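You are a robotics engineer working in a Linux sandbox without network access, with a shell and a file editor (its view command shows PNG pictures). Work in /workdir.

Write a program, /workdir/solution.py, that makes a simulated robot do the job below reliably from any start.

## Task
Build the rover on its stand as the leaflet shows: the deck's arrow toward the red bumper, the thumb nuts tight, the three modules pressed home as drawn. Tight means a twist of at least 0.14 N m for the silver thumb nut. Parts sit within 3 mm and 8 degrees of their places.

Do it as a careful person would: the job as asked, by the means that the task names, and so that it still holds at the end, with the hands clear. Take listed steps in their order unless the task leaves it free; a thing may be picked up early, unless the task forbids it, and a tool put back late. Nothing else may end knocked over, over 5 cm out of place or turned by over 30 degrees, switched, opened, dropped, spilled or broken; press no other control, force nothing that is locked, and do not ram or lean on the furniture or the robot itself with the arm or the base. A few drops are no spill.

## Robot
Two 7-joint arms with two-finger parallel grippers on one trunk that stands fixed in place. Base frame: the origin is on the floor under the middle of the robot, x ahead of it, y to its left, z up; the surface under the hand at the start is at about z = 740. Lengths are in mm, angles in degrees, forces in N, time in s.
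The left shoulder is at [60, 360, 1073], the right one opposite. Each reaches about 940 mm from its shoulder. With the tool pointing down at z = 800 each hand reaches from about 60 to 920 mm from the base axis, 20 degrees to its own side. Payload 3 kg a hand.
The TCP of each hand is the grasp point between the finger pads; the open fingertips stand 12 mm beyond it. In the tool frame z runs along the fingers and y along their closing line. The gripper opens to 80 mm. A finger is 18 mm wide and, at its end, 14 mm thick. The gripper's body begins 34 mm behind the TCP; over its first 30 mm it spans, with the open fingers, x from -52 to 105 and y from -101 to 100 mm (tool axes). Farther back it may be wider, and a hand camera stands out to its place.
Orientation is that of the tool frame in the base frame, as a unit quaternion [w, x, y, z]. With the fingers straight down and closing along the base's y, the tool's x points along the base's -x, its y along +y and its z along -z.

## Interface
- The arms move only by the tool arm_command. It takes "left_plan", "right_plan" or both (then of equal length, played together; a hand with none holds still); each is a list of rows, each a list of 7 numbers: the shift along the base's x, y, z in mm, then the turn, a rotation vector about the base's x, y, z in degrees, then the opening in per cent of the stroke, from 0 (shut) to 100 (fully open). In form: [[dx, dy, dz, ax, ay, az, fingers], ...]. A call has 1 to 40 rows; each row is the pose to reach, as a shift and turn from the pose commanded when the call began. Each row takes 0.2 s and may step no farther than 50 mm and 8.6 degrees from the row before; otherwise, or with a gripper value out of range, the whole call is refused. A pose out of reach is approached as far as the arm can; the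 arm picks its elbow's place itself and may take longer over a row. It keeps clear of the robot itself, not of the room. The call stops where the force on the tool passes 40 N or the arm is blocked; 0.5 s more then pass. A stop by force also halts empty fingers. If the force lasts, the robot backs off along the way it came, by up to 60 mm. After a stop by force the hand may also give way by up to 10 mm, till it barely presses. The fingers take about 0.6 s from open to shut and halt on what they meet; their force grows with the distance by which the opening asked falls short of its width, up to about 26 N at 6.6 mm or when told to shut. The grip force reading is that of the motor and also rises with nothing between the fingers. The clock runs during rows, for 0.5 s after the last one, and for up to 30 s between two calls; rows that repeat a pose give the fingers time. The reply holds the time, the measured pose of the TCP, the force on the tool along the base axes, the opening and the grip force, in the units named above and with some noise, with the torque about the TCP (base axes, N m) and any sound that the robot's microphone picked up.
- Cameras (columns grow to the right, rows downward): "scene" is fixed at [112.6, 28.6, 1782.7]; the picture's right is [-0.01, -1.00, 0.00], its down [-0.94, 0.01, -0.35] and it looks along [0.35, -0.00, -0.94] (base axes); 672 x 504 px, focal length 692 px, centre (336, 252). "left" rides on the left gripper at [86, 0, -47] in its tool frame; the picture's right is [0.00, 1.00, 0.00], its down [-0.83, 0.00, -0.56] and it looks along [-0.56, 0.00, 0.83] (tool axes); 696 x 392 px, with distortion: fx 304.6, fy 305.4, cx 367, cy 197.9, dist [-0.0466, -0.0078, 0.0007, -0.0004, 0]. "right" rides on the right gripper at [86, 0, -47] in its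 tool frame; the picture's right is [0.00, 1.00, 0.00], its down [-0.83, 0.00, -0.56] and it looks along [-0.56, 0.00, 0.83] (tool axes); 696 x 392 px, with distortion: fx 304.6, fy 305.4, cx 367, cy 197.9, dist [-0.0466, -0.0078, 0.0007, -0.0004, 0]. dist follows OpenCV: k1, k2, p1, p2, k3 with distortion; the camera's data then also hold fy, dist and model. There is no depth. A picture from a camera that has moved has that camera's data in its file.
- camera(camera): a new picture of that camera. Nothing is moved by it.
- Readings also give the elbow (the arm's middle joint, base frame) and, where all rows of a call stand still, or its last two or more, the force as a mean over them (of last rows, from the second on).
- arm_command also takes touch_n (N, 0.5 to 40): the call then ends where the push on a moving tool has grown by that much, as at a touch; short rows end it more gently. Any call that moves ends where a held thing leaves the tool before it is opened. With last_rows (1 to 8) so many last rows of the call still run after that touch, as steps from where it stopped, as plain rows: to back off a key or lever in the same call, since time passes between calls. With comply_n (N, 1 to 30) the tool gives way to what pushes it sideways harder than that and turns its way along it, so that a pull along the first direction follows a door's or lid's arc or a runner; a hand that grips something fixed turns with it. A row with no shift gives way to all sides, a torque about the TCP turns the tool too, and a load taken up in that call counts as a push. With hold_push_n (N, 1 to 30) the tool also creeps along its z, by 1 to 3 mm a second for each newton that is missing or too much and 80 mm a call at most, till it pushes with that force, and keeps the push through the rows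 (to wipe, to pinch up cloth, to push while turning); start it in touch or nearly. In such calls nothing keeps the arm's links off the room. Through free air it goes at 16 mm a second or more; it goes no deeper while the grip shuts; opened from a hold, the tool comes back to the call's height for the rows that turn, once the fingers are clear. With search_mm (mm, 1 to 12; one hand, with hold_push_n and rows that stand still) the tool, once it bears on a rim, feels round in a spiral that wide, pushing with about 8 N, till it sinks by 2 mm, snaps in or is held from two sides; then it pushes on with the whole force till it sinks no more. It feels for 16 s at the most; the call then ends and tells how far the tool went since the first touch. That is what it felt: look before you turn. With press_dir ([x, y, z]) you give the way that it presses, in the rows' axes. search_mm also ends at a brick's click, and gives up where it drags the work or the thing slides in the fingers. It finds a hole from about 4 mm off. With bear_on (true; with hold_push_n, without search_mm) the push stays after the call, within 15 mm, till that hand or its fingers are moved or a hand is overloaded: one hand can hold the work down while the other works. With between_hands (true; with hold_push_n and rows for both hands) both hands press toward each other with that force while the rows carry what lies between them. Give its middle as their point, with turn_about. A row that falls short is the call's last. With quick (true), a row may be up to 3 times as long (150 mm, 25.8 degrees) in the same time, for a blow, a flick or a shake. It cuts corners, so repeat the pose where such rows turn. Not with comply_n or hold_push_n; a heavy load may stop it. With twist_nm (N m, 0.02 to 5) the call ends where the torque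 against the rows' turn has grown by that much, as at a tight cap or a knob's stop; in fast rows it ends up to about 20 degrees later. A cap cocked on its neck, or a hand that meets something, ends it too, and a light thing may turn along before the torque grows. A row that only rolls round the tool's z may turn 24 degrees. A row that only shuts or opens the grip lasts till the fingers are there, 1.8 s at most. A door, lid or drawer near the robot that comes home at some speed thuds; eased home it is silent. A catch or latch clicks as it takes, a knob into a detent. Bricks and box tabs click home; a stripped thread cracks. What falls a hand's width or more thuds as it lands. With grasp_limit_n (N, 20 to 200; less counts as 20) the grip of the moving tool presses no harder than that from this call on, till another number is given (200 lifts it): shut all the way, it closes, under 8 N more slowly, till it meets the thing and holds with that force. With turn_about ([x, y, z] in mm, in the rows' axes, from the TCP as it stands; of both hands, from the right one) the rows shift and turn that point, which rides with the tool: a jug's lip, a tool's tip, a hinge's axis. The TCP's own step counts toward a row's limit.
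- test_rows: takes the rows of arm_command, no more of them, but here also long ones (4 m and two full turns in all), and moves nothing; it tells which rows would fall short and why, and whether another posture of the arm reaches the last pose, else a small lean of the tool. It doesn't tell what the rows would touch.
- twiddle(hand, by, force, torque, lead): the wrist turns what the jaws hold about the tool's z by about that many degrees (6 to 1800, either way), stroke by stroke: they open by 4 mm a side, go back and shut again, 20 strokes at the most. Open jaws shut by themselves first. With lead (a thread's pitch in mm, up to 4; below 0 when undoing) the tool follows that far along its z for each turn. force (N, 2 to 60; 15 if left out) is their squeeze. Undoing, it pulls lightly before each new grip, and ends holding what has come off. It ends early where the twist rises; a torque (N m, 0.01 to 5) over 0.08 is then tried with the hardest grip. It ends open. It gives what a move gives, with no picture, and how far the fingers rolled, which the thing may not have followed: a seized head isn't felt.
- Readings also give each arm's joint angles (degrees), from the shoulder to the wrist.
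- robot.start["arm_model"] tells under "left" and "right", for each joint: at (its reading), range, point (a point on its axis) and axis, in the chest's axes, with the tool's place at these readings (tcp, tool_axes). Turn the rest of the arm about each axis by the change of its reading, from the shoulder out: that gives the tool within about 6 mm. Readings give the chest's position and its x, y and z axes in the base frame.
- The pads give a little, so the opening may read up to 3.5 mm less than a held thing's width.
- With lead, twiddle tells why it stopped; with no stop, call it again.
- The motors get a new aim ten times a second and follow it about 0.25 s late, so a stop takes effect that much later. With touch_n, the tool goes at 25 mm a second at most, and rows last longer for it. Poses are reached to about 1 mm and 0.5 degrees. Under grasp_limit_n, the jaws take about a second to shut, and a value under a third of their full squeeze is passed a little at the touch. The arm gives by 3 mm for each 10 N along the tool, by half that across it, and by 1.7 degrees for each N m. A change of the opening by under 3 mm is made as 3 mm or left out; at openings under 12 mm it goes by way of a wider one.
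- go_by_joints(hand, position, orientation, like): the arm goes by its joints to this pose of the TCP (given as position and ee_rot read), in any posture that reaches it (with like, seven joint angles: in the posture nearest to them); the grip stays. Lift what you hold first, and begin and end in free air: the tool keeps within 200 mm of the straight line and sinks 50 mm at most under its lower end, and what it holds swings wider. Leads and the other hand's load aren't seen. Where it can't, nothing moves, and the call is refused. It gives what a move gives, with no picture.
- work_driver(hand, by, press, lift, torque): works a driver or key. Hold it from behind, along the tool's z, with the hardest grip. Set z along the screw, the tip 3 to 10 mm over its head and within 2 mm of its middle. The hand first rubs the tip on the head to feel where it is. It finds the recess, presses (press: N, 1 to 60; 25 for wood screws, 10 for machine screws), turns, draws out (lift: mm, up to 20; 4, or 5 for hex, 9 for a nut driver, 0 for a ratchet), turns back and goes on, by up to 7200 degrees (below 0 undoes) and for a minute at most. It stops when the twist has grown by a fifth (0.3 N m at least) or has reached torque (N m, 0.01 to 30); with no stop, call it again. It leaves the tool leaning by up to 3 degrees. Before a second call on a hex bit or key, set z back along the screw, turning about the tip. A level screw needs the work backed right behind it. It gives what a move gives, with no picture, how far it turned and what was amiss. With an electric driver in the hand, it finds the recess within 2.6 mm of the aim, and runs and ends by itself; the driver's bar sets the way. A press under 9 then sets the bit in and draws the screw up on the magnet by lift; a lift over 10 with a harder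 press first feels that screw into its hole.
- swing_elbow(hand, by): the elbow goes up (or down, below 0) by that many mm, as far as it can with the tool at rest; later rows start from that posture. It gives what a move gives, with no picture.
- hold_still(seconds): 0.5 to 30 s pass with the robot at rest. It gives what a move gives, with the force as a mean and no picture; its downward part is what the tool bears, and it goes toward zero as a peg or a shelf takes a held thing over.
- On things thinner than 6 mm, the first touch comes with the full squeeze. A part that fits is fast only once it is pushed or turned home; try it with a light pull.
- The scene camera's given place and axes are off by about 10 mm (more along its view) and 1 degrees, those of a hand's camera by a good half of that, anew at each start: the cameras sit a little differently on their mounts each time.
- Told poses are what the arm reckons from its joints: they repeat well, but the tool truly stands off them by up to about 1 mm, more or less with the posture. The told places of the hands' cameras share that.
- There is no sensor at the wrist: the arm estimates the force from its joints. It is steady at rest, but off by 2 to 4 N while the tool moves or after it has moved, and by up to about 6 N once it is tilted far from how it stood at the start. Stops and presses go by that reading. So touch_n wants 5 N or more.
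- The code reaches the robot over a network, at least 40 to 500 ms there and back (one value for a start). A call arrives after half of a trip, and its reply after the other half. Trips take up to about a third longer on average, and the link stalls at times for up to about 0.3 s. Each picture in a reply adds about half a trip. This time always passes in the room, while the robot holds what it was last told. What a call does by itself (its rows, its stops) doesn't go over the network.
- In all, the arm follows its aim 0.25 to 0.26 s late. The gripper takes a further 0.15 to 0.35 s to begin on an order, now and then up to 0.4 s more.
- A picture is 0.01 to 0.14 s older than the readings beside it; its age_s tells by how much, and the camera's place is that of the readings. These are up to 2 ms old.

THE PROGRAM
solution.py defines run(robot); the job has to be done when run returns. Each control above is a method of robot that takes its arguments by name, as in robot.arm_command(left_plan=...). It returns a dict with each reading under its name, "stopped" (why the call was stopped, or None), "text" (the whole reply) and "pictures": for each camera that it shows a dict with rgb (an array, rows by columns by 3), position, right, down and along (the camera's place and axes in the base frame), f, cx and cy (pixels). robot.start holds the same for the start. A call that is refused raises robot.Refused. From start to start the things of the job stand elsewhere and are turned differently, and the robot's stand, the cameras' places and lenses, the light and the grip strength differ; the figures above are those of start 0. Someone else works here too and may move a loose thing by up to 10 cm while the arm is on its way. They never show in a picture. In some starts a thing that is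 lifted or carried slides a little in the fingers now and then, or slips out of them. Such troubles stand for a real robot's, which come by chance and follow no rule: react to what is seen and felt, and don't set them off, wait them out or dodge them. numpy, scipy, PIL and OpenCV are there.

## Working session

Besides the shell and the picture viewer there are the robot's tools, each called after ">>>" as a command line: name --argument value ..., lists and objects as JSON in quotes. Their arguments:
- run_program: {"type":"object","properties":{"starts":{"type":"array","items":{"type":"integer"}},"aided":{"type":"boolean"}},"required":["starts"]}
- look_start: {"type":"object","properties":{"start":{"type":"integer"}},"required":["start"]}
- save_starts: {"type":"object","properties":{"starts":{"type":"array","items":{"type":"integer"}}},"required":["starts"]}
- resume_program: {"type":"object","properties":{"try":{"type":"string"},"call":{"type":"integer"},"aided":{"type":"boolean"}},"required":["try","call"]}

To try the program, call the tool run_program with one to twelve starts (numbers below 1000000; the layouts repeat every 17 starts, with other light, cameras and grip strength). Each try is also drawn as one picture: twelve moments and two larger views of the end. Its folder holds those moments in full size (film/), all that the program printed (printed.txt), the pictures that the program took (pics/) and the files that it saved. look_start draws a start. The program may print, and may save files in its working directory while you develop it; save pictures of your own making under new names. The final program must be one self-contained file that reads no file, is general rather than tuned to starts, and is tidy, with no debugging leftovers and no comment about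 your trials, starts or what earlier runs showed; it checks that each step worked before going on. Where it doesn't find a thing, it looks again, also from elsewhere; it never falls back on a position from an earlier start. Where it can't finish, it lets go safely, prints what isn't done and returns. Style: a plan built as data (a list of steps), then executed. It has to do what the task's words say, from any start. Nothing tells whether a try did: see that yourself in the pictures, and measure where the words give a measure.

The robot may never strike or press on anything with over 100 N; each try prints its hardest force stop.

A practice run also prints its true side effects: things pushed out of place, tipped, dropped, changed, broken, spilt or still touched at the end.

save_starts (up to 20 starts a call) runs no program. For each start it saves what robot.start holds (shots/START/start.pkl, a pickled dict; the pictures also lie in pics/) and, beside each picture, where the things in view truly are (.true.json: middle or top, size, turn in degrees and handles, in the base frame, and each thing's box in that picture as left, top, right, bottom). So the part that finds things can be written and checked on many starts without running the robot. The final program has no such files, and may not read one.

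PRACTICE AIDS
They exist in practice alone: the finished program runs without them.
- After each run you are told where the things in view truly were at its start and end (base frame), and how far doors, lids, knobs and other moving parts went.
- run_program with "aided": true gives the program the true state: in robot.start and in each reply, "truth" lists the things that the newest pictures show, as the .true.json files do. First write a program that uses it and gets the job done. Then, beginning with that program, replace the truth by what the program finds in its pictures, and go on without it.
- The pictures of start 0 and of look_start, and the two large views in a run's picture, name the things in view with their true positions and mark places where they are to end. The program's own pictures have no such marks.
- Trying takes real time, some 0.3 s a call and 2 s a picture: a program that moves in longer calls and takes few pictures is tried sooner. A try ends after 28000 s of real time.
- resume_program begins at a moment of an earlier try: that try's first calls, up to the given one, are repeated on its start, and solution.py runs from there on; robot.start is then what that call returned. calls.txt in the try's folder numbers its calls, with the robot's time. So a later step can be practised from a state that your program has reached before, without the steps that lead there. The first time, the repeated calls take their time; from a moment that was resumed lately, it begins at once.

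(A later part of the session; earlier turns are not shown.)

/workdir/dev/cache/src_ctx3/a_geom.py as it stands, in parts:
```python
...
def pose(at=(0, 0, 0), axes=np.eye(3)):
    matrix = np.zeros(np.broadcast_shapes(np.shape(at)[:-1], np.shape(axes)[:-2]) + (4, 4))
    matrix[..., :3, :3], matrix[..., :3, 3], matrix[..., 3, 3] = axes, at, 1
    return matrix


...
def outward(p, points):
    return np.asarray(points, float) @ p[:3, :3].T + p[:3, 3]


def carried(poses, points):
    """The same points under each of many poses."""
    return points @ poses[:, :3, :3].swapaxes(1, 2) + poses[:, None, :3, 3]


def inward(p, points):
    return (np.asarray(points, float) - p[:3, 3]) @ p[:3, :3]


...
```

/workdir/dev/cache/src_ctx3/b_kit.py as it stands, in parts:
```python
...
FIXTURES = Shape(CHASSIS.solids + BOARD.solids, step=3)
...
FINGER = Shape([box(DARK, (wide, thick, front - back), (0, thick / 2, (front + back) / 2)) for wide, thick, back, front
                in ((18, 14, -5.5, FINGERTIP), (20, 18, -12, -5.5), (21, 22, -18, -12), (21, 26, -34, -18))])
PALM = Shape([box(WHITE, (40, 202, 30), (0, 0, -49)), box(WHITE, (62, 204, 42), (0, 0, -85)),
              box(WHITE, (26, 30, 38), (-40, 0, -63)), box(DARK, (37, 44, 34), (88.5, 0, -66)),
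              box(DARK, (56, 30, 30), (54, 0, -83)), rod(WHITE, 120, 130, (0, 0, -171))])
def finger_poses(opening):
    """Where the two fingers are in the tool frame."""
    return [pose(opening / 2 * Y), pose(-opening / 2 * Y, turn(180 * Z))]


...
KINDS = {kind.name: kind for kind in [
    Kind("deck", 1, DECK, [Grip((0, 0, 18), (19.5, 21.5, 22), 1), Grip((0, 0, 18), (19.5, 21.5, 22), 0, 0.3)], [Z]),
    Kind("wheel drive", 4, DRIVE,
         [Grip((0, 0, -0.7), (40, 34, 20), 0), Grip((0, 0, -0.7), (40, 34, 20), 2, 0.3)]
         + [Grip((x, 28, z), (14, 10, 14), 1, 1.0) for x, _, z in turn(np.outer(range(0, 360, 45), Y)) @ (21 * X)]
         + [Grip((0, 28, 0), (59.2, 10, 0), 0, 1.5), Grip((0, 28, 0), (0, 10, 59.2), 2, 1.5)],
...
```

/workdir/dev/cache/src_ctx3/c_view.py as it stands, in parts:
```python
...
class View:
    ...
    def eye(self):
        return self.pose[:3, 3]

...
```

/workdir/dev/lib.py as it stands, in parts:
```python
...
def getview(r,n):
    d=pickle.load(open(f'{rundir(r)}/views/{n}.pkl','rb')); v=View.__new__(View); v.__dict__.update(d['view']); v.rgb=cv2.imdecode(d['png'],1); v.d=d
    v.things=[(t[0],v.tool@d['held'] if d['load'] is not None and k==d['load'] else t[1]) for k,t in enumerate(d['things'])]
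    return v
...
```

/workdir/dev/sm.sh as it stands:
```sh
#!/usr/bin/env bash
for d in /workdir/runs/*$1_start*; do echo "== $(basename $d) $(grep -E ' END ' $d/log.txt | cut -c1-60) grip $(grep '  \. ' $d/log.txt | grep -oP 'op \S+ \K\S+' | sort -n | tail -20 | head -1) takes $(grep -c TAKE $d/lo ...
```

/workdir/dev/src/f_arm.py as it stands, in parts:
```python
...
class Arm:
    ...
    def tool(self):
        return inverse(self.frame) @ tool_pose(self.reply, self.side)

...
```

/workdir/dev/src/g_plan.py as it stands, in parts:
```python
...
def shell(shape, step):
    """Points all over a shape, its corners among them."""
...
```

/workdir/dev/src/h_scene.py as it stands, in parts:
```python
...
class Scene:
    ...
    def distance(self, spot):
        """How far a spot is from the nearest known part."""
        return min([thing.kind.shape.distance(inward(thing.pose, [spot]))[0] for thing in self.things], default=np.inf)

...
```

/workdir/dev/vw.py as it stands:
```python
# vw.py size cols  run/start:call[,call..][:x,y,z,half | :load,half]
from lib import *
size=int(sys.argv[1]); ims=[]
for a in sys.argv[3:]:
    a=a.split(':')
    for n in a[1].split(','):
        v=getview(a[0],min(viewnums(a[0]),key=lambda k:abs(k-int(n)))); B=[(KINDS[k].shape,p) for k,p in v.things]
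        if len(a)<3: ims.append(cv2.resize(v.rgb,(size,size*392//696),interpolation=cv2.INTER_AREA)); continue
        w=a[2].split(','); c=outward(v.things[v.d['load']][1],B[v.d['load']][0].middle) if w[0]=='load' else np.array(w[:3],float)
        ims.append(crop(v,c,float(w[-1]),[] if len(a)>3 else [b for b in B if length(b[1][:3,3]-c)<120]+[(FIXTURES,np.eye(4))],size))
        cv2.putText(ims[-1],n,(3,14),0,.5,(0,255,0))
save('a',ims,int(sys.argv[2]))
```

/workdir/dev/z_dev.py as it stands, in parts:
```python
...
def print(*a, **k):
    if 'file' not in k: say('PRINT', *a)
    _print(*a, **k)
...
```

>>> run_program --starts '[1,3,8,11]'

```text
start 1: the program ran to its end; ended at 1119 s after 786 calls; force stops 2, the hardest at 66 N; side effects: none; picture: runs/013_start1/film.png
truly, at the start (base frame, mm): wheel drive middle [355.0, 272.0, 781.0], turned -90.0 degrees; wheel drive middle [301.0, 444.0, 768.0], turned 50.0 degrees; wheel drive middle [402.0, 384.0, 768.0], turned 32.0 degrees; wheel drive middle [538.0, 383.0, 768.0], turned 176.0 degrees; rover battery middle [369.0, 139.0, 757.0], turned -163.0 degrees; deck spacer middle [273.0, -15.0, 760.0], turned 30.0 degrees; deck spacer middle [404.0, -242.0, 760.0], turned -59.0 degrees; deck spacer middle [400.0, -100.0, 760.0], turned -116.0 degrees; deck spacer middle [393.0, -296.0, 760.0], turned 68.0 degrees; rover deck middle [478.0, -173.0, 781.0], turned -90.0 degrees; silver thumb nut middle [291.0, -69.0, 754.0], turned 15.0 degrees; silver thumb nut middle [257.0, 83.0, 750.0], turned 58.0 degrees; silver thumb nut middle [255.0, 201.0, 748.0], turned 147.0 degrees; silver thumb nut middle [255.0, -233.0, 748.0], turned -150.0 degrees; motor driver middle [334.0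, -143.0, 758.0], turned -79.0 degrees; rover controller middle [331.0, -7.0, 754.0], turned -24.0 degrees
truly, at the end (base frame, mm): wheel drive middle [493.0, 166.0, 793.0], turned 89.0 degrees; wheel drive middle [424.0, -2.0, 793.0], turned -91.0 degrees; wheel drive middle [425.0, 166.0, 793.0], turned -91.0 degrees; wheel drive middle [491.0, -2.0, 793.0], turned 89.0 degrees; rover deck middle [459.0, 82.0, 827.0], turned -91.0 degrees; silver thumb nut middle [494.0, 122.0, 815.0], turned 46.0 degrees; silver thumb nut middle [257.0, 83.0, 750.0], turned 58.0 degrees; silver thumb nut middle [494.0, 42.0, 815.0], turned 128.0 degrees; silver thumb nut middle [255.0, -233.0, 748.0], turned -150.0 degrees; motor driver middle [334.0, -143.0, 758.0], turned -79.0 degrees; rover controller middle [331.0, -8.0, 754.0], turned -24.0 degrees; range sensor middle [324.0, -326.0, 754.0], turned -90.0 degrees
place the rear right thumb nut: the left hand was stopped on its way
place the rear right thumb nut: the left hand was stopped on its way
place the rear right thumb nut: the left hand was stopped on its way
place the rear right thumb nut: the left hand was stopped on its way
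place the rear right thumb nut: the left hand was stopped on its way
place the rear right thumb nut: the left hand was stopped on its way
place the rear right thumb nut: the left hand was stopped on its way
place the rear right thumb nut: the left hand was stopped on its way
place the rear right thumb nut: the left hand was stopped on its way
place the rear right thumb nut: the left hand was stopped on its way
Not done: place the rear right thumb nut, tighten the rear right thumb nut, place the front right thumb nut, tighten the front right thumb nut, place the controller, press the controller, place the motor driver, press the motor driver, place the range sensor, press the range sensor, check the rover

start 3: the program ran to its end; ended at 2073 s after 1273 calls; force stops 1, the hardest at 40 N; side effects: none; picture: runs/013_start3/film.png
truly, at the start (base frame, mm): wheel drive middle [555.0, 222.0, 781.0], turned -91.0 degrees; wheel drive middle [536.0, 398.0, 768.0], turned -26.0 degrees; wheel drive middle [616.0, 205.0, 773.0], turned 145.0 degrees; wheel drive middle [650.0, 357.0, 768.0], turned -161.0 degrees; rover battery middle [749.0, 265.0, 757.0], turned 57.0 degrees; deck spacer middle [468.0, 168.0, 760.0], turned -83.0 degrees; deck spacer middle [531.0, -244.0, 760.0], turned 66.0 degrees; deck spacer middle [546.0, -298.0, 760.0], turned 132.0 degrees; deck spacer middle [756.0, -20.0, 746.0], turned -84.0 degrees; rover deck middle [678.0, -223.0, 781.0], turned -90.0 degrees; silver thumb nut middle [594.0, 5.0, 754.0], turned -16.0 degrees; silver thumb nut middle [555.0, -2.0, 754.0], turned -9.0 degrees; silver thumb nut middle [451.0, -309.0, 750.0], turned -88.0 degrees; silver thumb nut middle [465.0, 92.0, 754.0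], turned 42.0 degrees; motor driver middle [740.0, -85.0, 758.0], turned 109.0 degrees; rover controller middle [536.0, -413.0, 746.0], turned 118.0 degrees
truly, at the end (base frame, mm): wheel drive middle [692.0, 117.0, 793.0], turned 90.0 degrees; wheel drive middle [625.0, 117.0, 793.0], turned -90.0 degrees; wheel drive middle [625.0, -51.0, 793.0], turned -90.0 degrees; wheel drive middle [693.0, -51.0, 793.0], turned 90.0 degrees; rover battery middle [659.0, 33.0, 793.0], turned 90.0 degrees; deck spacer middle [695.0, 73.0, 794.0], turned -6.0 degrees; deck spacer middle [695.0, -8.0, 794.0], turned 165.0 degrees; deck spacer middle [623.0, 73.0, 794.0], turned 91.0 degrees; rover deck middle [659.0, 33.0, 827.0], turned -90.0 degrees; silver thumb nut middle [695.0, -7.0, 815.0], turned 20.0 degrees; silver thumb nut middle [623.0, 73.0, 815.0], turned 65.0 degrees; silver thumb nut middle [623.0, -7.0, 815.0], turned 170.0 degrees; silver thumb nut middle [695.0, 73.0, 815.0], turned 72.0 degrees; motor driver middle [659.0, 111.0, 820.0], turned -90.0 degrees; rover controller middle [660.0, -47.0, 817.0], turned -90.0 degrees; range sensor middle [659.0, 31.0, 856.0], turned -92.0 degrees
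place the rear right thumb nut: the fingers met something beside the thumb nut
place the rear right thumb nut: the fingers met something beside the thumb nut
place the range sensor: the range sensor lies otherwise than it seemed
The rover is built.

start 8: the program ran to its end; ended at 1692 s after 1010 calls; force stops 0; side effects: none; picture: runs/013_start8/film.png
truly, at the start (base frame, mm): wheel drive middle [357.0, 211.0, 768.0], turned -12.0 degrees; wheel drive middle [367.0, 274.0, 768.0], turned -90.0 degrees; wheel drive middle [475.0, 160.0, 773.0], turned 115.0 degrees; wheel drive middle [587.0, 215.0, 768.0], turned 174.0 degrees; rover battery middle [334.0, 58.0, 757.0], turned -33.0 degrees; deck spacer middle [335.0, -268.0, 760.0], turned -162.0 degrees; deck spacer middle [585.0, -154.0, 760.0], turned -8.0 degrees; deck spacer middle [448.0, -319.0, 760.0], turned -92.0 degrees; deck spacer middle [443.0, -185.0, 760.0], turned 148.0 degrees; rover deck middle [528.0, -273.0, 781.0], turned -90.0 degrees; silver thumb nut middle [351.0, -150.0, 754.0], turned -3.0 degrees; silver thumb nut middle [375.0, -13.0, 754.0], turned 26.0 degrees; silver thumb nut middle [321.0, -321.0, 754.0], turned 53.0 degrees; silver thumb nut middle [322.0, -213.0, 754.0], turned -122.0 degrees; motor driver middle [377.0, -311.0, 757.0], turned -172.0 degrees; rover controller middle [602.0, -94.0, 752.0], turned 107.0 degrees
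truly, at the end (base frame, mm): wheel drive middle [474.0, 66.0, 793.0], turned -90.0 degrees; wheel drive middle [541.0, -102.0, 793.0], turned 90.0 degrees; wheel drive middle [474.0, -102.0, 793.0], turned -91.0 degrees; wheel drive middle [541.0, 66.0, 793.0], turned 90.0 degrees; rover battery middle [508.0, -18.0, 792.0], turned -90.0 degrees; deck spacer middle [472.0, 22.0, 794.0], turned 103.0 degrees; deck spacer middle [471.0, -58.0, 794.0], turned -160.0 degrees; rover deck middle [508.0, -18.0, 827.0], turned -90.0 degrees; silver thumb nut middle [544.0, -58.0, 815.0], turned -97.0 degrees; silver thumb nut middle [543.0, 22.0, 815.0], turned 13.0 degrees; silver thumb nut middle [472.0, -58.0, 815.0], turned -19.0 degrees; silver thumb nut middle [472.0, 22.0, 815.0], turned -37.0 degrees; motor driver middle [508.0, 60.0, 820.0], turned -91.0 degrees; rover controller middle [508.0, -98.0, 817.0], turned -90.0 degrees; range sensor middle [508.0, -20.0, 856.0], turned -89.0 degrees
The rover is built.

start 11: the program ran to its end; ended at 1642 s after 1113 calls; force stops 0; side effects: none; picture: runs/013_start11/film.png
truly, at the start (base frame, mm): wheel drive middle [358.0, 218.0, 768.0], turned -163.0 degrees; wheel drive middle [589.0, 241.0, 765.0], turned 111.0 degrees; wheel drive middle [492.0, 279.0, 768.0], turned 32.0 degrees; wheel drive middle [546.0, 374.0, 768.0], turned -134.0 degrees; rover battery middle [400.0, 139.0, 757.0], turned 125.0 degrees; deck spacer middle [305.0, -50.0, 752.0], turned -60.0 degrees; deck spacer middle [592.0, -28.0, 760.0], turned -99.0 degrees; deck spacer middle [480.0, -368.0, 752.0], turned 103.0 degrees; deck spacer middle [385.0, -304.0, 760.0], turned -165.0 degrees; rover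 deck middle [528.0, -223.0, 781.0], turned -90.0 degrees; silver thumb nut middle [348.0, -201.0, 754.0], turned 148.0 degrees; silver thumb nut middle [317.0, 8.0, 754.0], turned 30.0 degrees; silver thumb nut middle [316.0, 85.0, 754.0], turned 29.0 degrees; silver thumb nut middle [349.0, -277.0, 754.0], turned 130.0 degrees; motor driver middle [617.0, -223.0, 750.0], turned -65.0 degrees; rover controller middle [395.0, -394.0, 746.0], turned 36.0 degrees
truly, at the end (base frame, mm): wheel drive middle [541.0, -52.0, 793.0], turned 90.0 degrees; wheel drive middle [542.0, 115.0, 793.0], turned 90.0 degrees; wheel drive middle [474.0, 115.0, 793.0], turned -90.0 degrees; wheel drive middle [474.0, -52.0, 793.0], turned -90.0 degrees; rover battery middle [508.0, 31.0, 792.0], turned -90.0 degrees; deck spacer middle [543.0, -9.0, 794.0], turned -153.0 degrees; deck spacer middle [544.0, 72.0, 794.0], turned 166.0 degrees; deck spacer middle [472.0, -8.0, 794.0], turned -102.0 degrees; deck spacer middle [472.0, 72.0, 794.0], turned 115.0 degrees; rover deck middle [508.0, 31.0, 827.0], turned -90.0 degrees; silver thumb nut middle [472.0, 71.0, 815.0], turned 15.0 degrees; silver thumb nut middle [544.0, 71.0, 815.0], turned -5.0 degrees; silver thumb nut middle [544.0, -9.0, 815.0], turned -71.0 degrees; silver thumb nut middle [472.0, -9.0, 815.0], turned 120.0 degrees; motor driver middle [508.0, 109.0, 821.0], turned -90.0 degrees; rover controller middle [509.0, -49.0, 817.0], turned -90.0 degrees
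place the motor driver: the motor driver isn't where it was
The rover is built.
```

```bash
cd /workdir/dev; bash sm.sh 013 200 14; for s in 1 3 8 11; do echo $s; grep -E ' stroke | push ' ../runs/013_start$s/log.txt | awk '/stroke/{printf "%s%d ", ($3==8?"s":""), $5*100} /push/{print ""; printf "%s",$0}'; echo; done
```

```text
== 013_start1 #766 END sim 1119 real 1421 cpu 60 mem 286 grip 37.4 takes 22
#271   NOTE ['stopped in row 12 (left hand): the force on the tool passed its limit at 66 N (the readings are from after the stop); the commanded pose is now the measured one']
#278   NOTE ['stopped in row 13 (left hand): the force on the tool passed its limit at 41 N (the readings are from after the stop); the commanded pose is now the measured one']
#573  seat 0.0 0.0 0.0 0.0 0.0 0.0 REANCHOR -0.3 1.1 -0.0 -0.0 -0.0 -0.7
#718 REFUSED go_by_joints it found no way there; nothing moved
#720 REFUSED go_by_joints it found no way there; nothing moved
#720 PRINT place the rear right thumb nut: the left hand was stopped on its way
#723 REFUSED go_by_joints it found no way there; nothing moved
#725 REFUSED go_by_joints it found no way there; nothing moved
#725 PRINT place the rear right thumb nut: the left hand was stopped on its way
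#728 REFUSED go_by_joints it found no way there; nothing moved
#730 REFUSED go_by_joints it found no way there; nothing moved
#730 PRINT place the rear right thumb nut: the left hand was stopped on its way
#733 REFUSED go_by_joints it found no way there; nothing moved
#735 REFUSED go_by_joints it found no way there; nothing moved
== 013_start11 #1113 END sim 1642 real 2336 cpu 54 mem 303 grip 42.4 takes 19
#981 PRINT place the motor driver: the motor driver isn't where it was
#1112 PRINT The rover is built.
== 013_start3 #1273 END sim 2073 real 2642 cpu 122 mem 331 grip 43.4 takes 29
#757   NOTE ['stopped in row 1 (right hand): the force on the tool passed its limit at 40 N (the readings are from after the stop); the commanded pose is now the measured one']
#757 PRINT place the rear right thumb nut: the fingers met something beside the thumb nut
#784 PRINT place the rear right thumb nut: the fingers met something beside the thumb nut
#834  seat 0.0 0.0 0.0 0.0 0.0 0.0 REANCHOR -0.3 1.1 -0.0 -0.0 0.0 -0.5
#1166 PRINT place the range sensor: the range sensor lies otherwise than it seemed
#1272 PRINT The rover is built.
== 013_start8 #1010 END sim 1692 real 2326 cpu 63 mem 322 grip 35.4 takes 19
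#619  seat 0.0 0.0 0.0 0.0 0.0 0.0 REANCHOR -0.5 0.8 -0.0 0.0 0.0 -0.9
#1009 PRINT The rover is built.
1
2 6 0 -4 -3 -2 0 s0 s0 s1 s-9 s-1 s2 s-1 s0 s1 12 s12 s4 s0 s16 s16 -21 -4 0 -3 2 22 2 4 9 s14 s1 s4 s1 s18 s12 s0 s-11 s12 -1 s32 s-5 s-8 s-4 s27 
3
0 3 2 -9 -2 7 3 -12 -5 s12 s10 s-11 s3 s1 s19 s28 3 -4 1 -1 -20 9 -4 13 3 s-11 s1 s14 s18 s1 s-2 s-20 s11 s19 -3 -3 4 -6 -9 0 -7 12 1 s2 s16 s16 s2 s1 s9 s23 14 -1 8 3 -3 -10 -18 7 13 s9 s13 s17 s15 s15 s3 s5 s28 
#1106  push 19 snap True above 1.2 F [ 3.6  0.9 12.9]
#1151  push 19 snap False above 1.7 F [-0.5  3.6 19.6]
#1153  push 31 snap True above -1.6 F [ 1.4  2.1 19. ]
#1212  push 19 snap False above 7.2 F [-4.   0.5 22.5]
#1234  push 21 snap True above 0.4 F [-2.2  0.3 14.6]
8
2 -4 -1 10 11 -1 -7 -5 -5 s20 s18 -21 -1 -5 10 2 -6 -7 1 s16 s-1 s0 s1 s18 -13 -8 2 6 0 -7 6 5 15 s4 s-1 s-1 s26 s22 -11 0 2 7 8 3 2 s2 s-1 s2 s1 s2 s-7 s-6 s7 s2 -9 s21 s9 s-6 s-1 s10 s17 
#882  push 19 snap True above -0.2 F [ 1.5 -0.4 13.6]
#917  push 19 snap True above -0.0 F [ 5.8  3.  14.5]
#977  push 19 snap False above 3.4 F [-1.9  1.9 21.3]
#979  push 31 snap True above 0.5 F [-1.5  3.9 18.4]
11
-19 -6 0 -1 -5 0 -6 s0 s-1 s2 s-2 s2 s0 s1 s-1 s1 -2 s8 s2 s8 s9 s-11 s6 s6 s14 s-8 16 s11 s3 s14 s22 s8 s0 s-16 s17 -6 -7 -6 -17 2 10 -11 -2 s18 s12 s-9 s-7 s-2 s10 s30 -19 9 -8 -1 2 1 7 0 s30 s16 -9 0 -17 -4 2 -2 1 -12 -15 s12 s7 s6 s-15 s8 s7 s8 s-2 s-1 -11 -1 s37 s5 s5 s-1 s3 s18 
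#956  push 19 snap True above -0.5 F [ 4.  -2.8 19.8]
#1050  push 19 snap False above 3.6 F [ 4.3 -0.5 20. ]
#1054  push 31 snap True above 0.2 F [ 6.8  3.4 21.5]
#1090  push 19 snap False above 3.6 F [ 1.1  7.3 20.9]
#1093  push 31 snap True above 0.3 F [ 3.4  6.4 22.4]
```

View /workdir/runs/013_start8/film.png

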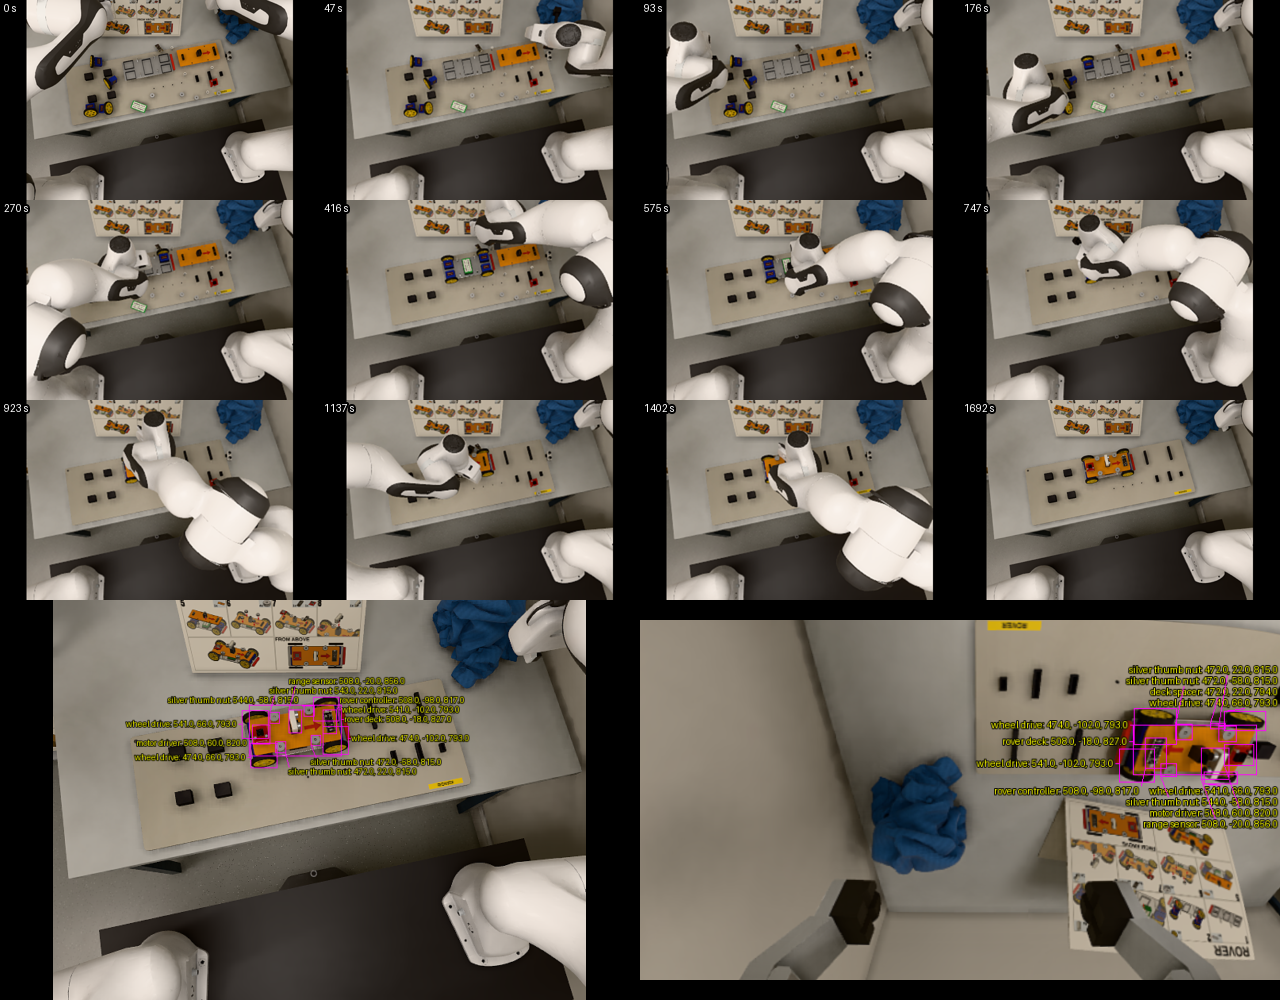

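```bash
cd /workdir/runs; L(){ awk -v a=$2 -v b=$3 '{n=substr($1,2)+0} n>=a&&n<=b' $1/log.txt | sed -E 's/ M \[[^]]*\]//; s/, /,/g' | cut -c1-150; }; grep -E 'STEP|TAKE' 013_start1/log.txt | awk '{n=substr($1,2)+0} n>235&&n<300 || n>690&&n<730' | cut -c1-140; L 013_start1 265 281 | grep -v ' fit '; echo; L 013_start1 708 720 | grep -v ' fit '
```

```text
#289 STEP 9 place the front left spacer sim 376 real 403 cpu 34
#289 TAKE spacer (96.3,-185.2,19.8 t179) left c0.0 w12 op26/26 1/0 -> (40.0,36.0,55.0 t0)
#713 STEP 18 place the rear right thumb nut sim 997 real 1328 cpu 46
#713 TAKE thumb nut (314.7,-203.3,7.4 t22) left c1.9 w21 op35/35 22/7 -> (-40.0,-36.0,79.0 t0)
#720 TAKE thumb nut (314.7,-203.3,7.4 t22) left c1.8 w21 op35/35 22/7 -> (-40.0,-36.0,79.0 t0)
#725 TAKE thumb nut (314.7,-203.3,7.4 t22) left c1.8 w21 op35/35 22/7 -> (-40.0,-36.0,79.0 t0)
#265   . arm l 3 [494.3,121.3,841.1] F [0.0,1.4,1.4] op 11.7 37.3 q[21,14,6,140,24,20,-84] 1.7s
#266   . arm l 1 [494.4,121.6,841.1] F [0.1,1.3,1.4] op 11.7 37.1 q[21,14,7,140,25,20,-84] 0.8s
#267   . arm l 1 [495.3,122.7,841.1] F [1.1,1.0,2.4] op 11.7 36.9 q[21,14,7,141,26,19,-85] 0.9s
#268   . arm l 1 [494.2,121.7,840.0] F [0.1,0.9,0.7] op 11.7 36.7 q[21,15,7,141,25,20,-84] 0.9s
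#269   . arm l 1 [493.7,121.6,841.1] F [0.3,1.2,0.1] op 11.7 36.9 q[21,14,7,141,25,20,-84] 0.8s
#269   settle True 5 0.3 -0.7 0.3 0.0 0.1 0.1
#270   . arm l 3 [494.4,121.6,836.4] F [-0.2,0.9,3.4] op 11.7 37.0 q[21,15,7,140,25,19,-84] 1.7s
#270  sink 6.0 lag 1.3 part (-39.4,36.8,90.6 t0) F [-0.2  0.9  3.4]
#271   . arm l 14 [504.3,122.0,828.1] F [-0.5,-0.3,4.7] op 12.0 37.0 q[19,17,8,140,26,16,-87] 8.4s
#271   NOTE ['stopped in row 12 (left hand): the force on the tool passed its limit at 66 N (the readings are from after the stop); the commanded pose
#271  sink 36.6 lag 28.3 part (-39.7,46.8,82.3 t2) F [-0.5 -0.3  4.7]
#272   . arm l 4 [493.6,122.4,838.9] F [0.6,0.5,-1.2] op 12.0 36.6 q[21,15,7,141,24,19,-84] 3.2s
#273   . arm l 1 [493.2,122.4,840.2] F [-0.2,0.7,-1.5] op 12.0 37.6 q[21,14,7,141,24,20,-84] 1.0s
#274   . arm l 1 [493.4,122.4,841.4] F [-0.6,0.9,-1.1] op 12.0 36.6 q[20,14,8,141,25,19,-85] 0.9s
#275   . arm l 1 [492.3,122.1,840.5] F [0.0,1.1,-1.1] op 12.0 36.3 q[21,14,7,141,24,19,-84] 0.9s
#276   . arm l 1 [493.7,122.3,840.4] F [0.6,1.2,-0.6] op 12.0 36.9 q[21,14,7,141,24,20,-84] 0.8s
#276   settle True 5 0.1 0.6 -0.4 -0.1 0.1 0.0
#277   . arm l 3 [493.6,122.1,835.0] F [0.9,1.3,-0.7] op 12.0 37.4 q[20,15,7,140,24,19,-84] 1.3s
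#277  sink 6.0 lag 0.6 part (-39.9,36.0,89.2 t0) F [ 0.9  1.3 -0.7]
#278   . arm l 13 [500.4,123.4,820.5] F [-4.0,1.4,0.3] op 11.7 37.0 q[18,18,10,140,27,16,-88] 7.3s
#278   NOTE ['stopped in row 13 (left hand): the force on the tool passed its limit at 41 N (the readings are from after the stop); the commanded pose
#278  sink 35.2 lag 20.7 part (-41.1,42.9,74.7 t1) F [-4.   1.4  0.3]
#279   . arm l 5 [495.3,120.9,841.0] F [1.1,0.9,-0.2] op 11.7 37.2 q[20,15,8,140,24,19,-83] 3.5s
#280   . arm l 1 [495.2,122.0,841.1] F [1.2,0.0,-0.6] op 11.7 37.6 q[19,15,8,141,24,19,-84] 0.8s
#281   . arm l 1 [494.0,120.4,841.2] F [1.4,-0.4,-0.3] op 11.7 37.1 q[20,14,8,141,24,19,-83] 0.8s

#708   . arm r 2 [494.5,42.2,831.0] F [-1.5,-1.0,-0.5] op 20.3 24.6 q[49,28,-6,118,5,33,-166] 3.5s
#709   . arm r 2 [495.0,42.2,830.7] F [0.0,-0.3,1.4] op 20.3 25.2 q[50,28,-7,118,6,33,-159] 3.8s
#710   . arm r 2 [494.6,41.9,829.2] F [-1.9,0.7,-1.9] op 27.3 0.1 q[50,28,-7,118,6,33,-158] 2.9s
#710  stroke 8 twist 0.27 (39.8,35.7,89.5 t180)
#711   . arm r 6 [494.0,41.9,879.5] F [-1.0,0.9,-2.7] op 27.3 0.2 q[50,22,-7,118,4,38,-157] 1.0s
#713   look
#713   confirm thumb nut 0.90/0.81 -0.0 -0.2 0.3 -0.9 -0.8 -0.1
#713   confirm thumb nut 0.89/0.79 -0.3 0.7 -1.1 -0.4 -0.5 -0.1
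#713   confirm thumb nut 0.61/0.26 -0.1 -0.2 -0.1 -0.0 0.0 -0.0
#713 STEP 18 place the rear right thumb nut sim 997 real 1328 cpu 46
#713 TAKE thumb nut (314.7,-203.3,7.4 t22) left c1.9 w21 op35/35 22/7 -> (-40.0,-36.0,79.0 t0)
#714   . go_ r 0 [399.5,-400.2,1200.0] F [-1.6,0.2,-1.8] op 27.3 0.1 q[-6,-39,0,136,0,83,-6] 3.3s
#715   . go_ l 0 [221.9,-222.0,821.2] F [0.6,0.5,0.0] op 27.6 0.0 q[74,30,0,118,-28,26,-95] 1.8s
#717   look
#718   . arm l 2 [222.3,-221.8,821.6] F [0.6,0.4,0.3] op 35.6 0.1 q[74,29,0,118,-28,26,-95] 0.8s
#718 REFUSED go_by_joints it found no way there; nothing moved
#719   . arm l 7 [222.3,-221.4,1021.4] F [-1.4,1.6,-1.8] op 35.6 0.0 q[68,9,8,116,-18,49,-107] 1.2s
#720   . go_ l 0 [519.8,219.8,1120.4] F [-0.3,0.2,-0.6] op 35.6 0.1 q[12,-2,2,111,4,88,14] 2.1s
#720 REFUSED go_by_joints it found no way there; nothing moved
#720 PRINT place the rear right thumb nut: the left hand was stopped on its way
#720 TAKE thumb nut (314.7,-203.3,7.4 t22) left c1.8 w21 op35/35 22/7 -> (-40.0,-36.0,79.0 t0)
```

```bash
cd /workdir/runs; cat > ../dev/L <<'E'
#!/usr/bin/env bash
awk -v a=$2 -v b=$3 '{n=substr($1,2)+0} n>=a&&n<=b' /workdir/runs/*${1%/*}_start${1#*/}/log.txt | sed -E 's/ M \[[^]]*\]//; s/, /,/g; s/ [0-9.]+s$//' | cut -c1-150
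E
chmod +x ../dev/L; ../dev/L 13/3 745 812 | grep -vE ' fit |look|  \. '; ../dev/L 13/3 755 758 | grep '  \. '; ../dev/L 13/3 783 784 | grep '  \. '; cd ../dev; python vw.py 400 4 13/3:750,755,762,779,782:341,-207,10,30 13/3:755 13/1:268 13/1:268:load,45
```

```text
#751   confirm thumb nut 0.84/0.88 -0.1 -0.1 0.1 2.0 1.1 0.3
#751  refind -0.1 -0.1 0.1 0.5 -0.2 -0.0
#752   settle True 1 0.2 -0.0 0.0 0.1 0.1 0.1
#757   NOTE ['stopped in row 1 (right hand): the force on the tool passed its limit at 40 N (the readings are from after the stop); the commanded pose
#757   settle False 5 -0.3 -0.2 3.6 -0.0 -0.5 -0.2
#757 PRINT place the rear right thumb nut: the fingers met something beside the thumb nut
#768  seat -0.2 0.6 0.0 0.0 -0.0 -0.6
#768   confirm motor driver 2.12/0.92 -0.0 0.1 -0.1 0.0 0.1 0.2
#768   confirm thumb nut 0.84/0.90 0.3 0.2 -0.2 0.0 -0.8 -0.6
#768 TAKE thumb nut (34.1,-103.0,13.9 t1) right c2.0 w21 op35/35 23/23 -> (-40.0,-36.0,79.0 t0)
#778   confirm thumb nut 0.85/0.80 0.0 0.1 -0.3 -0.2 0.1 -0.2
#778  refind 0.0 0.1 -0.3 -0.0 0.8 -0.0
#779   settle True 1 0.0 0.2 -0.4 0.0 -0.3 -0.1
#784   settle False 5 -0.7 -1.1 2.5 -0.1 0.4 0.4
#784 PRINT place the rear right thumb nut: the fingers met something beside the thumb nut
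#795  seat -0.4 0.9 0.0 0.0 0.0 -0.6
#795   confirm motor driver 2.20/0.92 -0.1 0.1 -0.1 -0.2 0.4 -0.0
#795   confirm thumb nut 0.85/0.90 -0.4 0.2 0.1 1.5 -0.3 -0.9
#795 TAKE thumb nut (33.7,-102.7,13.7 t2) left c4.0 w21 op30/35 31/30 -> (-230.0,-175.0,14.0 t0)
#803   confirm thumb nut 0.91/0.86 0.5 0.2 -0.4 0.4 1.2 -0.1
#803  refind 0.5 0.2 -0.4 -1.5 0.3 0.0
#804   settle True 1 -0.3 0.1 0.3 0.2 -0.1 -0.1
#809   settle True 5 0.1 0.0 -0.0 -0.2 0.1 0.1
#755   . arm r 1 [553.3,-0.5,767.3] F [-14.3,-6.2,23.9] op 31.2 2.8 q[38,37,-2,116,-6,19,36]
#756   . arm r 1 [553.2,-0.5,767.4] F [-16.1,-8.0,29.3] op 31.6 3.1 q[38,37,-2,116,-6,19,35]
#757   . arm r 1 [553.6,-0.2,767.5] F [-4.9,0.9,7.4] op 30.4 0.2 q[39,37,-2,116,-7,20,36]
#758   . arm r 6 [549.5,-0.6,801.2] F [-1.8,0.4,0.7] op 30.4 0.0 q[38,32,-2,118,-6,22,35]
#783   . arm r 1 [554.4,-1.0,768.9] F [-16.1,-7.0,22.8] op 33.5 0.1 q[39,37,-5,116,-53,14,-85]
#784   . arm r 1 [554.6,-0.9,768.8] F [-20.0,-8.2,26.7] op 33.1 0.2 q[39,37,-5,116,-53,14,-85]Traceback (most recent call last):
  File "/workdir/dev/vw.py", line 9, in <module>
    w=a[2].split(','); c=outward(v.things[v.d['load']][1],B[v.d['load']][0].middle) if w[0]=='load' else np.array(w[:3],float)
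                                 ~~~~~~~~^^^^^^^^^^^^^
TypeError: list indices must be integers or slices, not NoneType
```

View /workdir/v/a.jpg

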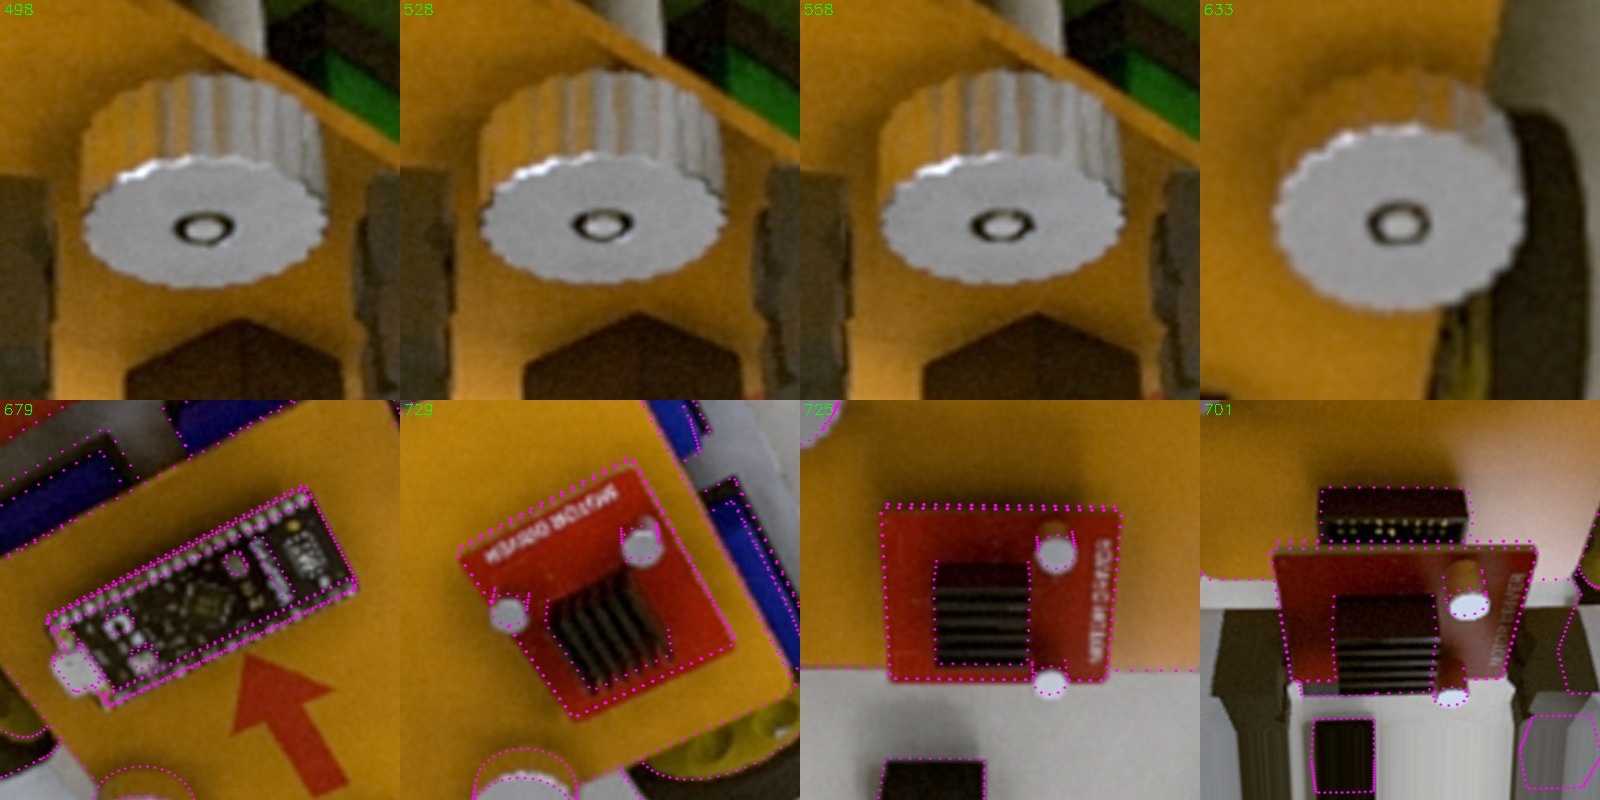

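```bash
cd /workdir/dev; ./L 13/1 215 289 | grep -vE '  \. |settle|NOTE'; ./L 13/3 738 745 | grep TAKE; python vw.py 400 4 13/1:245:-40,36,90,35 13/1:289:-40,36,70,35 13/3:751,778:34,-103,14,30
```

```text
#216  sink 6.0 lag 0.2 part (0.8,-0.7,53.7 t0) F [ 1.1 -0.1 -0.9]
#217  sink 3.2 lag 1.3 part (0.7,-0.6,51.8 t0) F [-0.3  0.7  2.6]
#221   look
#221   confirm battery 1.14/0.86 0.8 -0.6 0.5 -0.2 -0.2 -0.0
#221 STEP 8 place the rear left spacer sim 290 real 278 cpu 32
#221 TAKE spacer (181.5,-58.0,19.5 t180) left c0.2 w12 op26/26 8/8 -> (-40.0,36.0,55.0 t0)
#226   look
#230   look
#230   confirm spacer 0.96/0.93 0.9 -1.1 -0.1 0.6 -0.4 -0.8
#230  refind 0.9 -1.1 -0.1 -0.1 -0.4 -0.0
#243   look
#243   fit study_load 0.49 0.0 -0.1 -0.5 -0.0 0.0 0.0
#243   fit study_load 0.74 0.6 0.0 -1.2 0.3 4.3 -0.0
#243  held 0.6 0.0 -1.2 0.3 4.3 -0.0
#243   fit follow_rover 0.68 0.6 -0.0 -0.0 0.0 0.0 -0.0
#243   fit follow_rover 0.70 0.6 -0.1 -0.0 -0.0 0.0 -0.1
#243  seat 0.6 -0.0 -0.0 0.0 0.0 -0.0
#246   look
#246   fit study_load 0.65 -0.0 0.0 -0.0 0.0 0.0 -0.0
#246   fit study_load 0.59 -0.3 0.0 0.2 0.1 0.5 -0.0
#246  held -0.0 0.0 -0.0 0.0 0.0 -0.0
#246   fit follow_rover 0.66 0.3 -0.0 -0.0 0.0 0.0 -0.0
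#246   fit follow_rover 0.68 0.3 -0.0 -0.0 -0.0 0.0 -0.1
#246  seat 0.3 -0.0 -0.0 0.0 0.0 -0.0
#248  sink 6.0 lag 3.0 part (-40.4,36.7,91.9 t0) F [-1.4  3.8  5.8]
#254  sink 6.0 lag -1.3 part (-40.7,36.3,88.2 t0) F [-0.5  1.8 -0.7]
#255  sink 34.2 lag 4.0 part (-40.4,36.6,58.0 t0) F [-1.   1.8  6.8]
#257  sink 6.0 lag 0.1 part (-39.4,36.5,89.1 t0) F [ 0.  -0.7 -6.9]
#258  sink 35.1 lag 9.9 part (-39.3,38.5,63.9 t1) F [-0.7  3.3 16.7]
#264  sink 6.0 lag 2.0 part (-40.0,35.1,90.7 t0) F [0.4 0.2 3.1]
#270  sink 6.0 lag 1.3 part (-39.4,36.8,90.6 t0) F [-0.2  0.9  3.4]
#271  sink 36.6 lag 28.3 part (-39.7,46.8,82.3 t2) F [-0.5 -0.3  4.7]
#277  sink 6.0 lag 0.6 part (-39.9,36.0,89.2 t0) F [ 0.9  1.3 -0.7]
#278  sink 35.2 lag 20.7 part (-41.1,42.9,74.7 t1) F [-4.   1.4  0.3]
#284  sink 6.0 lag -0.4 part (-39.0,37.1,88.8 t0) F [0.8 1.4 0.6]
#285  sink 34.8 lag 0.7 part (-41.7,36.4,54.7 t0) F [-1.9  7.3  2.4]
#289   look
#289   confirm spacer 0.48/0.82 0.0 0.2 0.1 -0.6 -1.3 0.0
#289 STEP 9 place the front left spacer sim 376 real 403 cpu 34
#289 TAKE spacer (96.3,-185.2,19.8 t179) left c0.0 w12 op26/26 1/0 -> (40.0,36.0,55.0 t0)
#741 TAKE thumb nut (33.8,-103.1,14.0 t1) right c2.4 w21 op30/35 7/8 -> (-40.0,-36.0,79.0 t0)
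```

View /workdir/v/a.jpg

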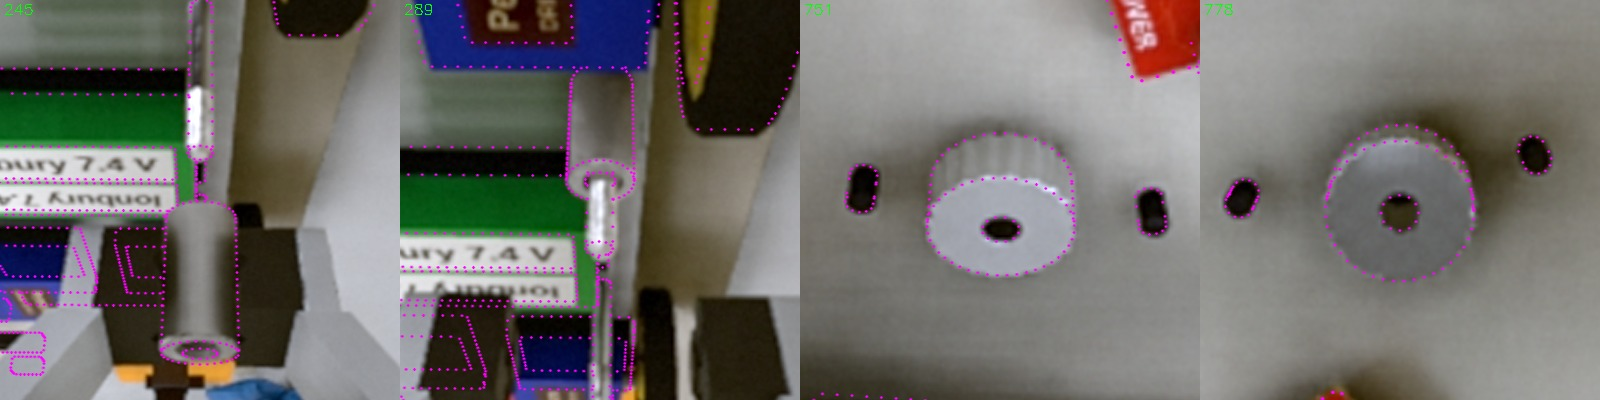

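```bash
cd /workdir/dev; ./L 13/3 752 756 | grep '  \. '; ./L 13/3 779 783 | grep '  \. '; cat > t_tmp.py <<'E'
from lib import *
ims=[]
for n,pos,op in ((751,(553.3,-0.5,767.3),30.4),(778,(554.4,-1.0,768.9),35.4)):
    v=getview('13/3',n); T=pose(inward(v.d['frame'],pos),v.tool[:3,:3]); print(T[:3])
    B=[('fix',FIXTURES,np.eye(4))]+[(a,KINDS[a].shape,p) for a,p in v.things]
    for nm,P in (('palm',carried(T[None],shell(PALM,4))[0]),('fing',np.concatenate([outward(T@f,shell(FINGER,1.5)) for f in finger_poses(op)]))):
        D=[(sh.distance(inward(p,P)),a) for a,sh,p in B]
        for d,a in sorted(D,key=lambda x:x[0].min())[:2]: print(nm,a,round(d.min(),1),P[d.argmin()],inward(T,P[d.argmin()]))
E
python t_tmp.py
```

```text
#752   . arm r 6 [551.2,-1.0,783.8] F [-1.1,0.1,0.6] op 30.4 0.1 q[38,35,-2,117,-6,20,35]
#753   . arm r 5 [553.3,-0.8,767.4] F [-6.6,-2.8,10.0] op 30.8 0.5 q[38,37,-2,116,-6,19,35]
#754   . arm r 1 [553.3,-0.7,767.3] F [-9.2,-3.8,16.6] op 30.8 1.3 q[38,37,-2,116,-7,19,36]
#755   . arm r 1 [553.3,-0.5,767.3] F [-14.3,-6.2,23.9] op 31.2 2.8 q[38,37,-2,116,-6,19,36]
#756   . arm r 1 [553.2,-0.5,767.4] F [-16.1,-8.0,29.3] op 31.6 3.1 q[38,37,-2,116,-6,19,35]
#779   . arm r 6 [548.3,-0.5,784.4] F [-1.9,0.9,1.1] op 34.7 0.0 q[40,34,-5,118,-52,16,-86]
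#780   . arm r 5 [554.4,-1.4,768.9] F [-6.2,-2.3,7.5] op 34.3 0.0 q[40,37,-6,117,-53,14,-85]
#781   . arm r 1 [554.5,-1.2,768.9] F [-11.1,-4.1,14.0] op 33.9 0.0 q[39,37,-5,117,-53,14,-86]
#782   . arm r 1 [554.3,-1.2,768.8] F [-11.8,-4.9,16.9] op 33.9 0.0 q[39,37,-5,117,-53,14,-85]
#783   . arm r 1 [554.4,-1.0,768.9] F [-16.1,-7.0,22.8] op 33.5 0.1 q[39,37,-5,116,-53,14,-85]
[[   0.13   -0.99   -0.02   33.09]
 [  -0.98   -0.13    0.12 -104.89]
 [  -0.12    0.01   -0.99   26.91]]
palm deck 15.4 [ 42.3  -56.03  76.9 ] [-53. -15. -44.]
palm spacer 17.9 [ 42.3  -56.03  76.9 ] [-53. -15. -44.]
fing fix 0.2 [  55.01 -102.04   14.16] [  1.5 -22.2  12.5]
fing thumb nut 3.4 [  47.88 -101.46   14.4 ] [  0.  -15.2  12.5]
[[   0.13    0.99    0.07   33.59]
 [   0.91   -0.14    0.38 -103.79]
 [   0.39    0.01   -0.92   28.51]]
palm motor driver 21.5 [   8.97 -166.77   48.45] [-53. -15. -44.]
palm deck 22.5 [ 22.2  -21.49 114.72] [107. -22. -49.]
fing fix 0.3 [   9.23 -100.95   14.34] [ -6.  -24.7  12.5]
fing thumb nut 6.8 [  51.36 -105.47   18.83] [-3.  17.7  9.5]
```

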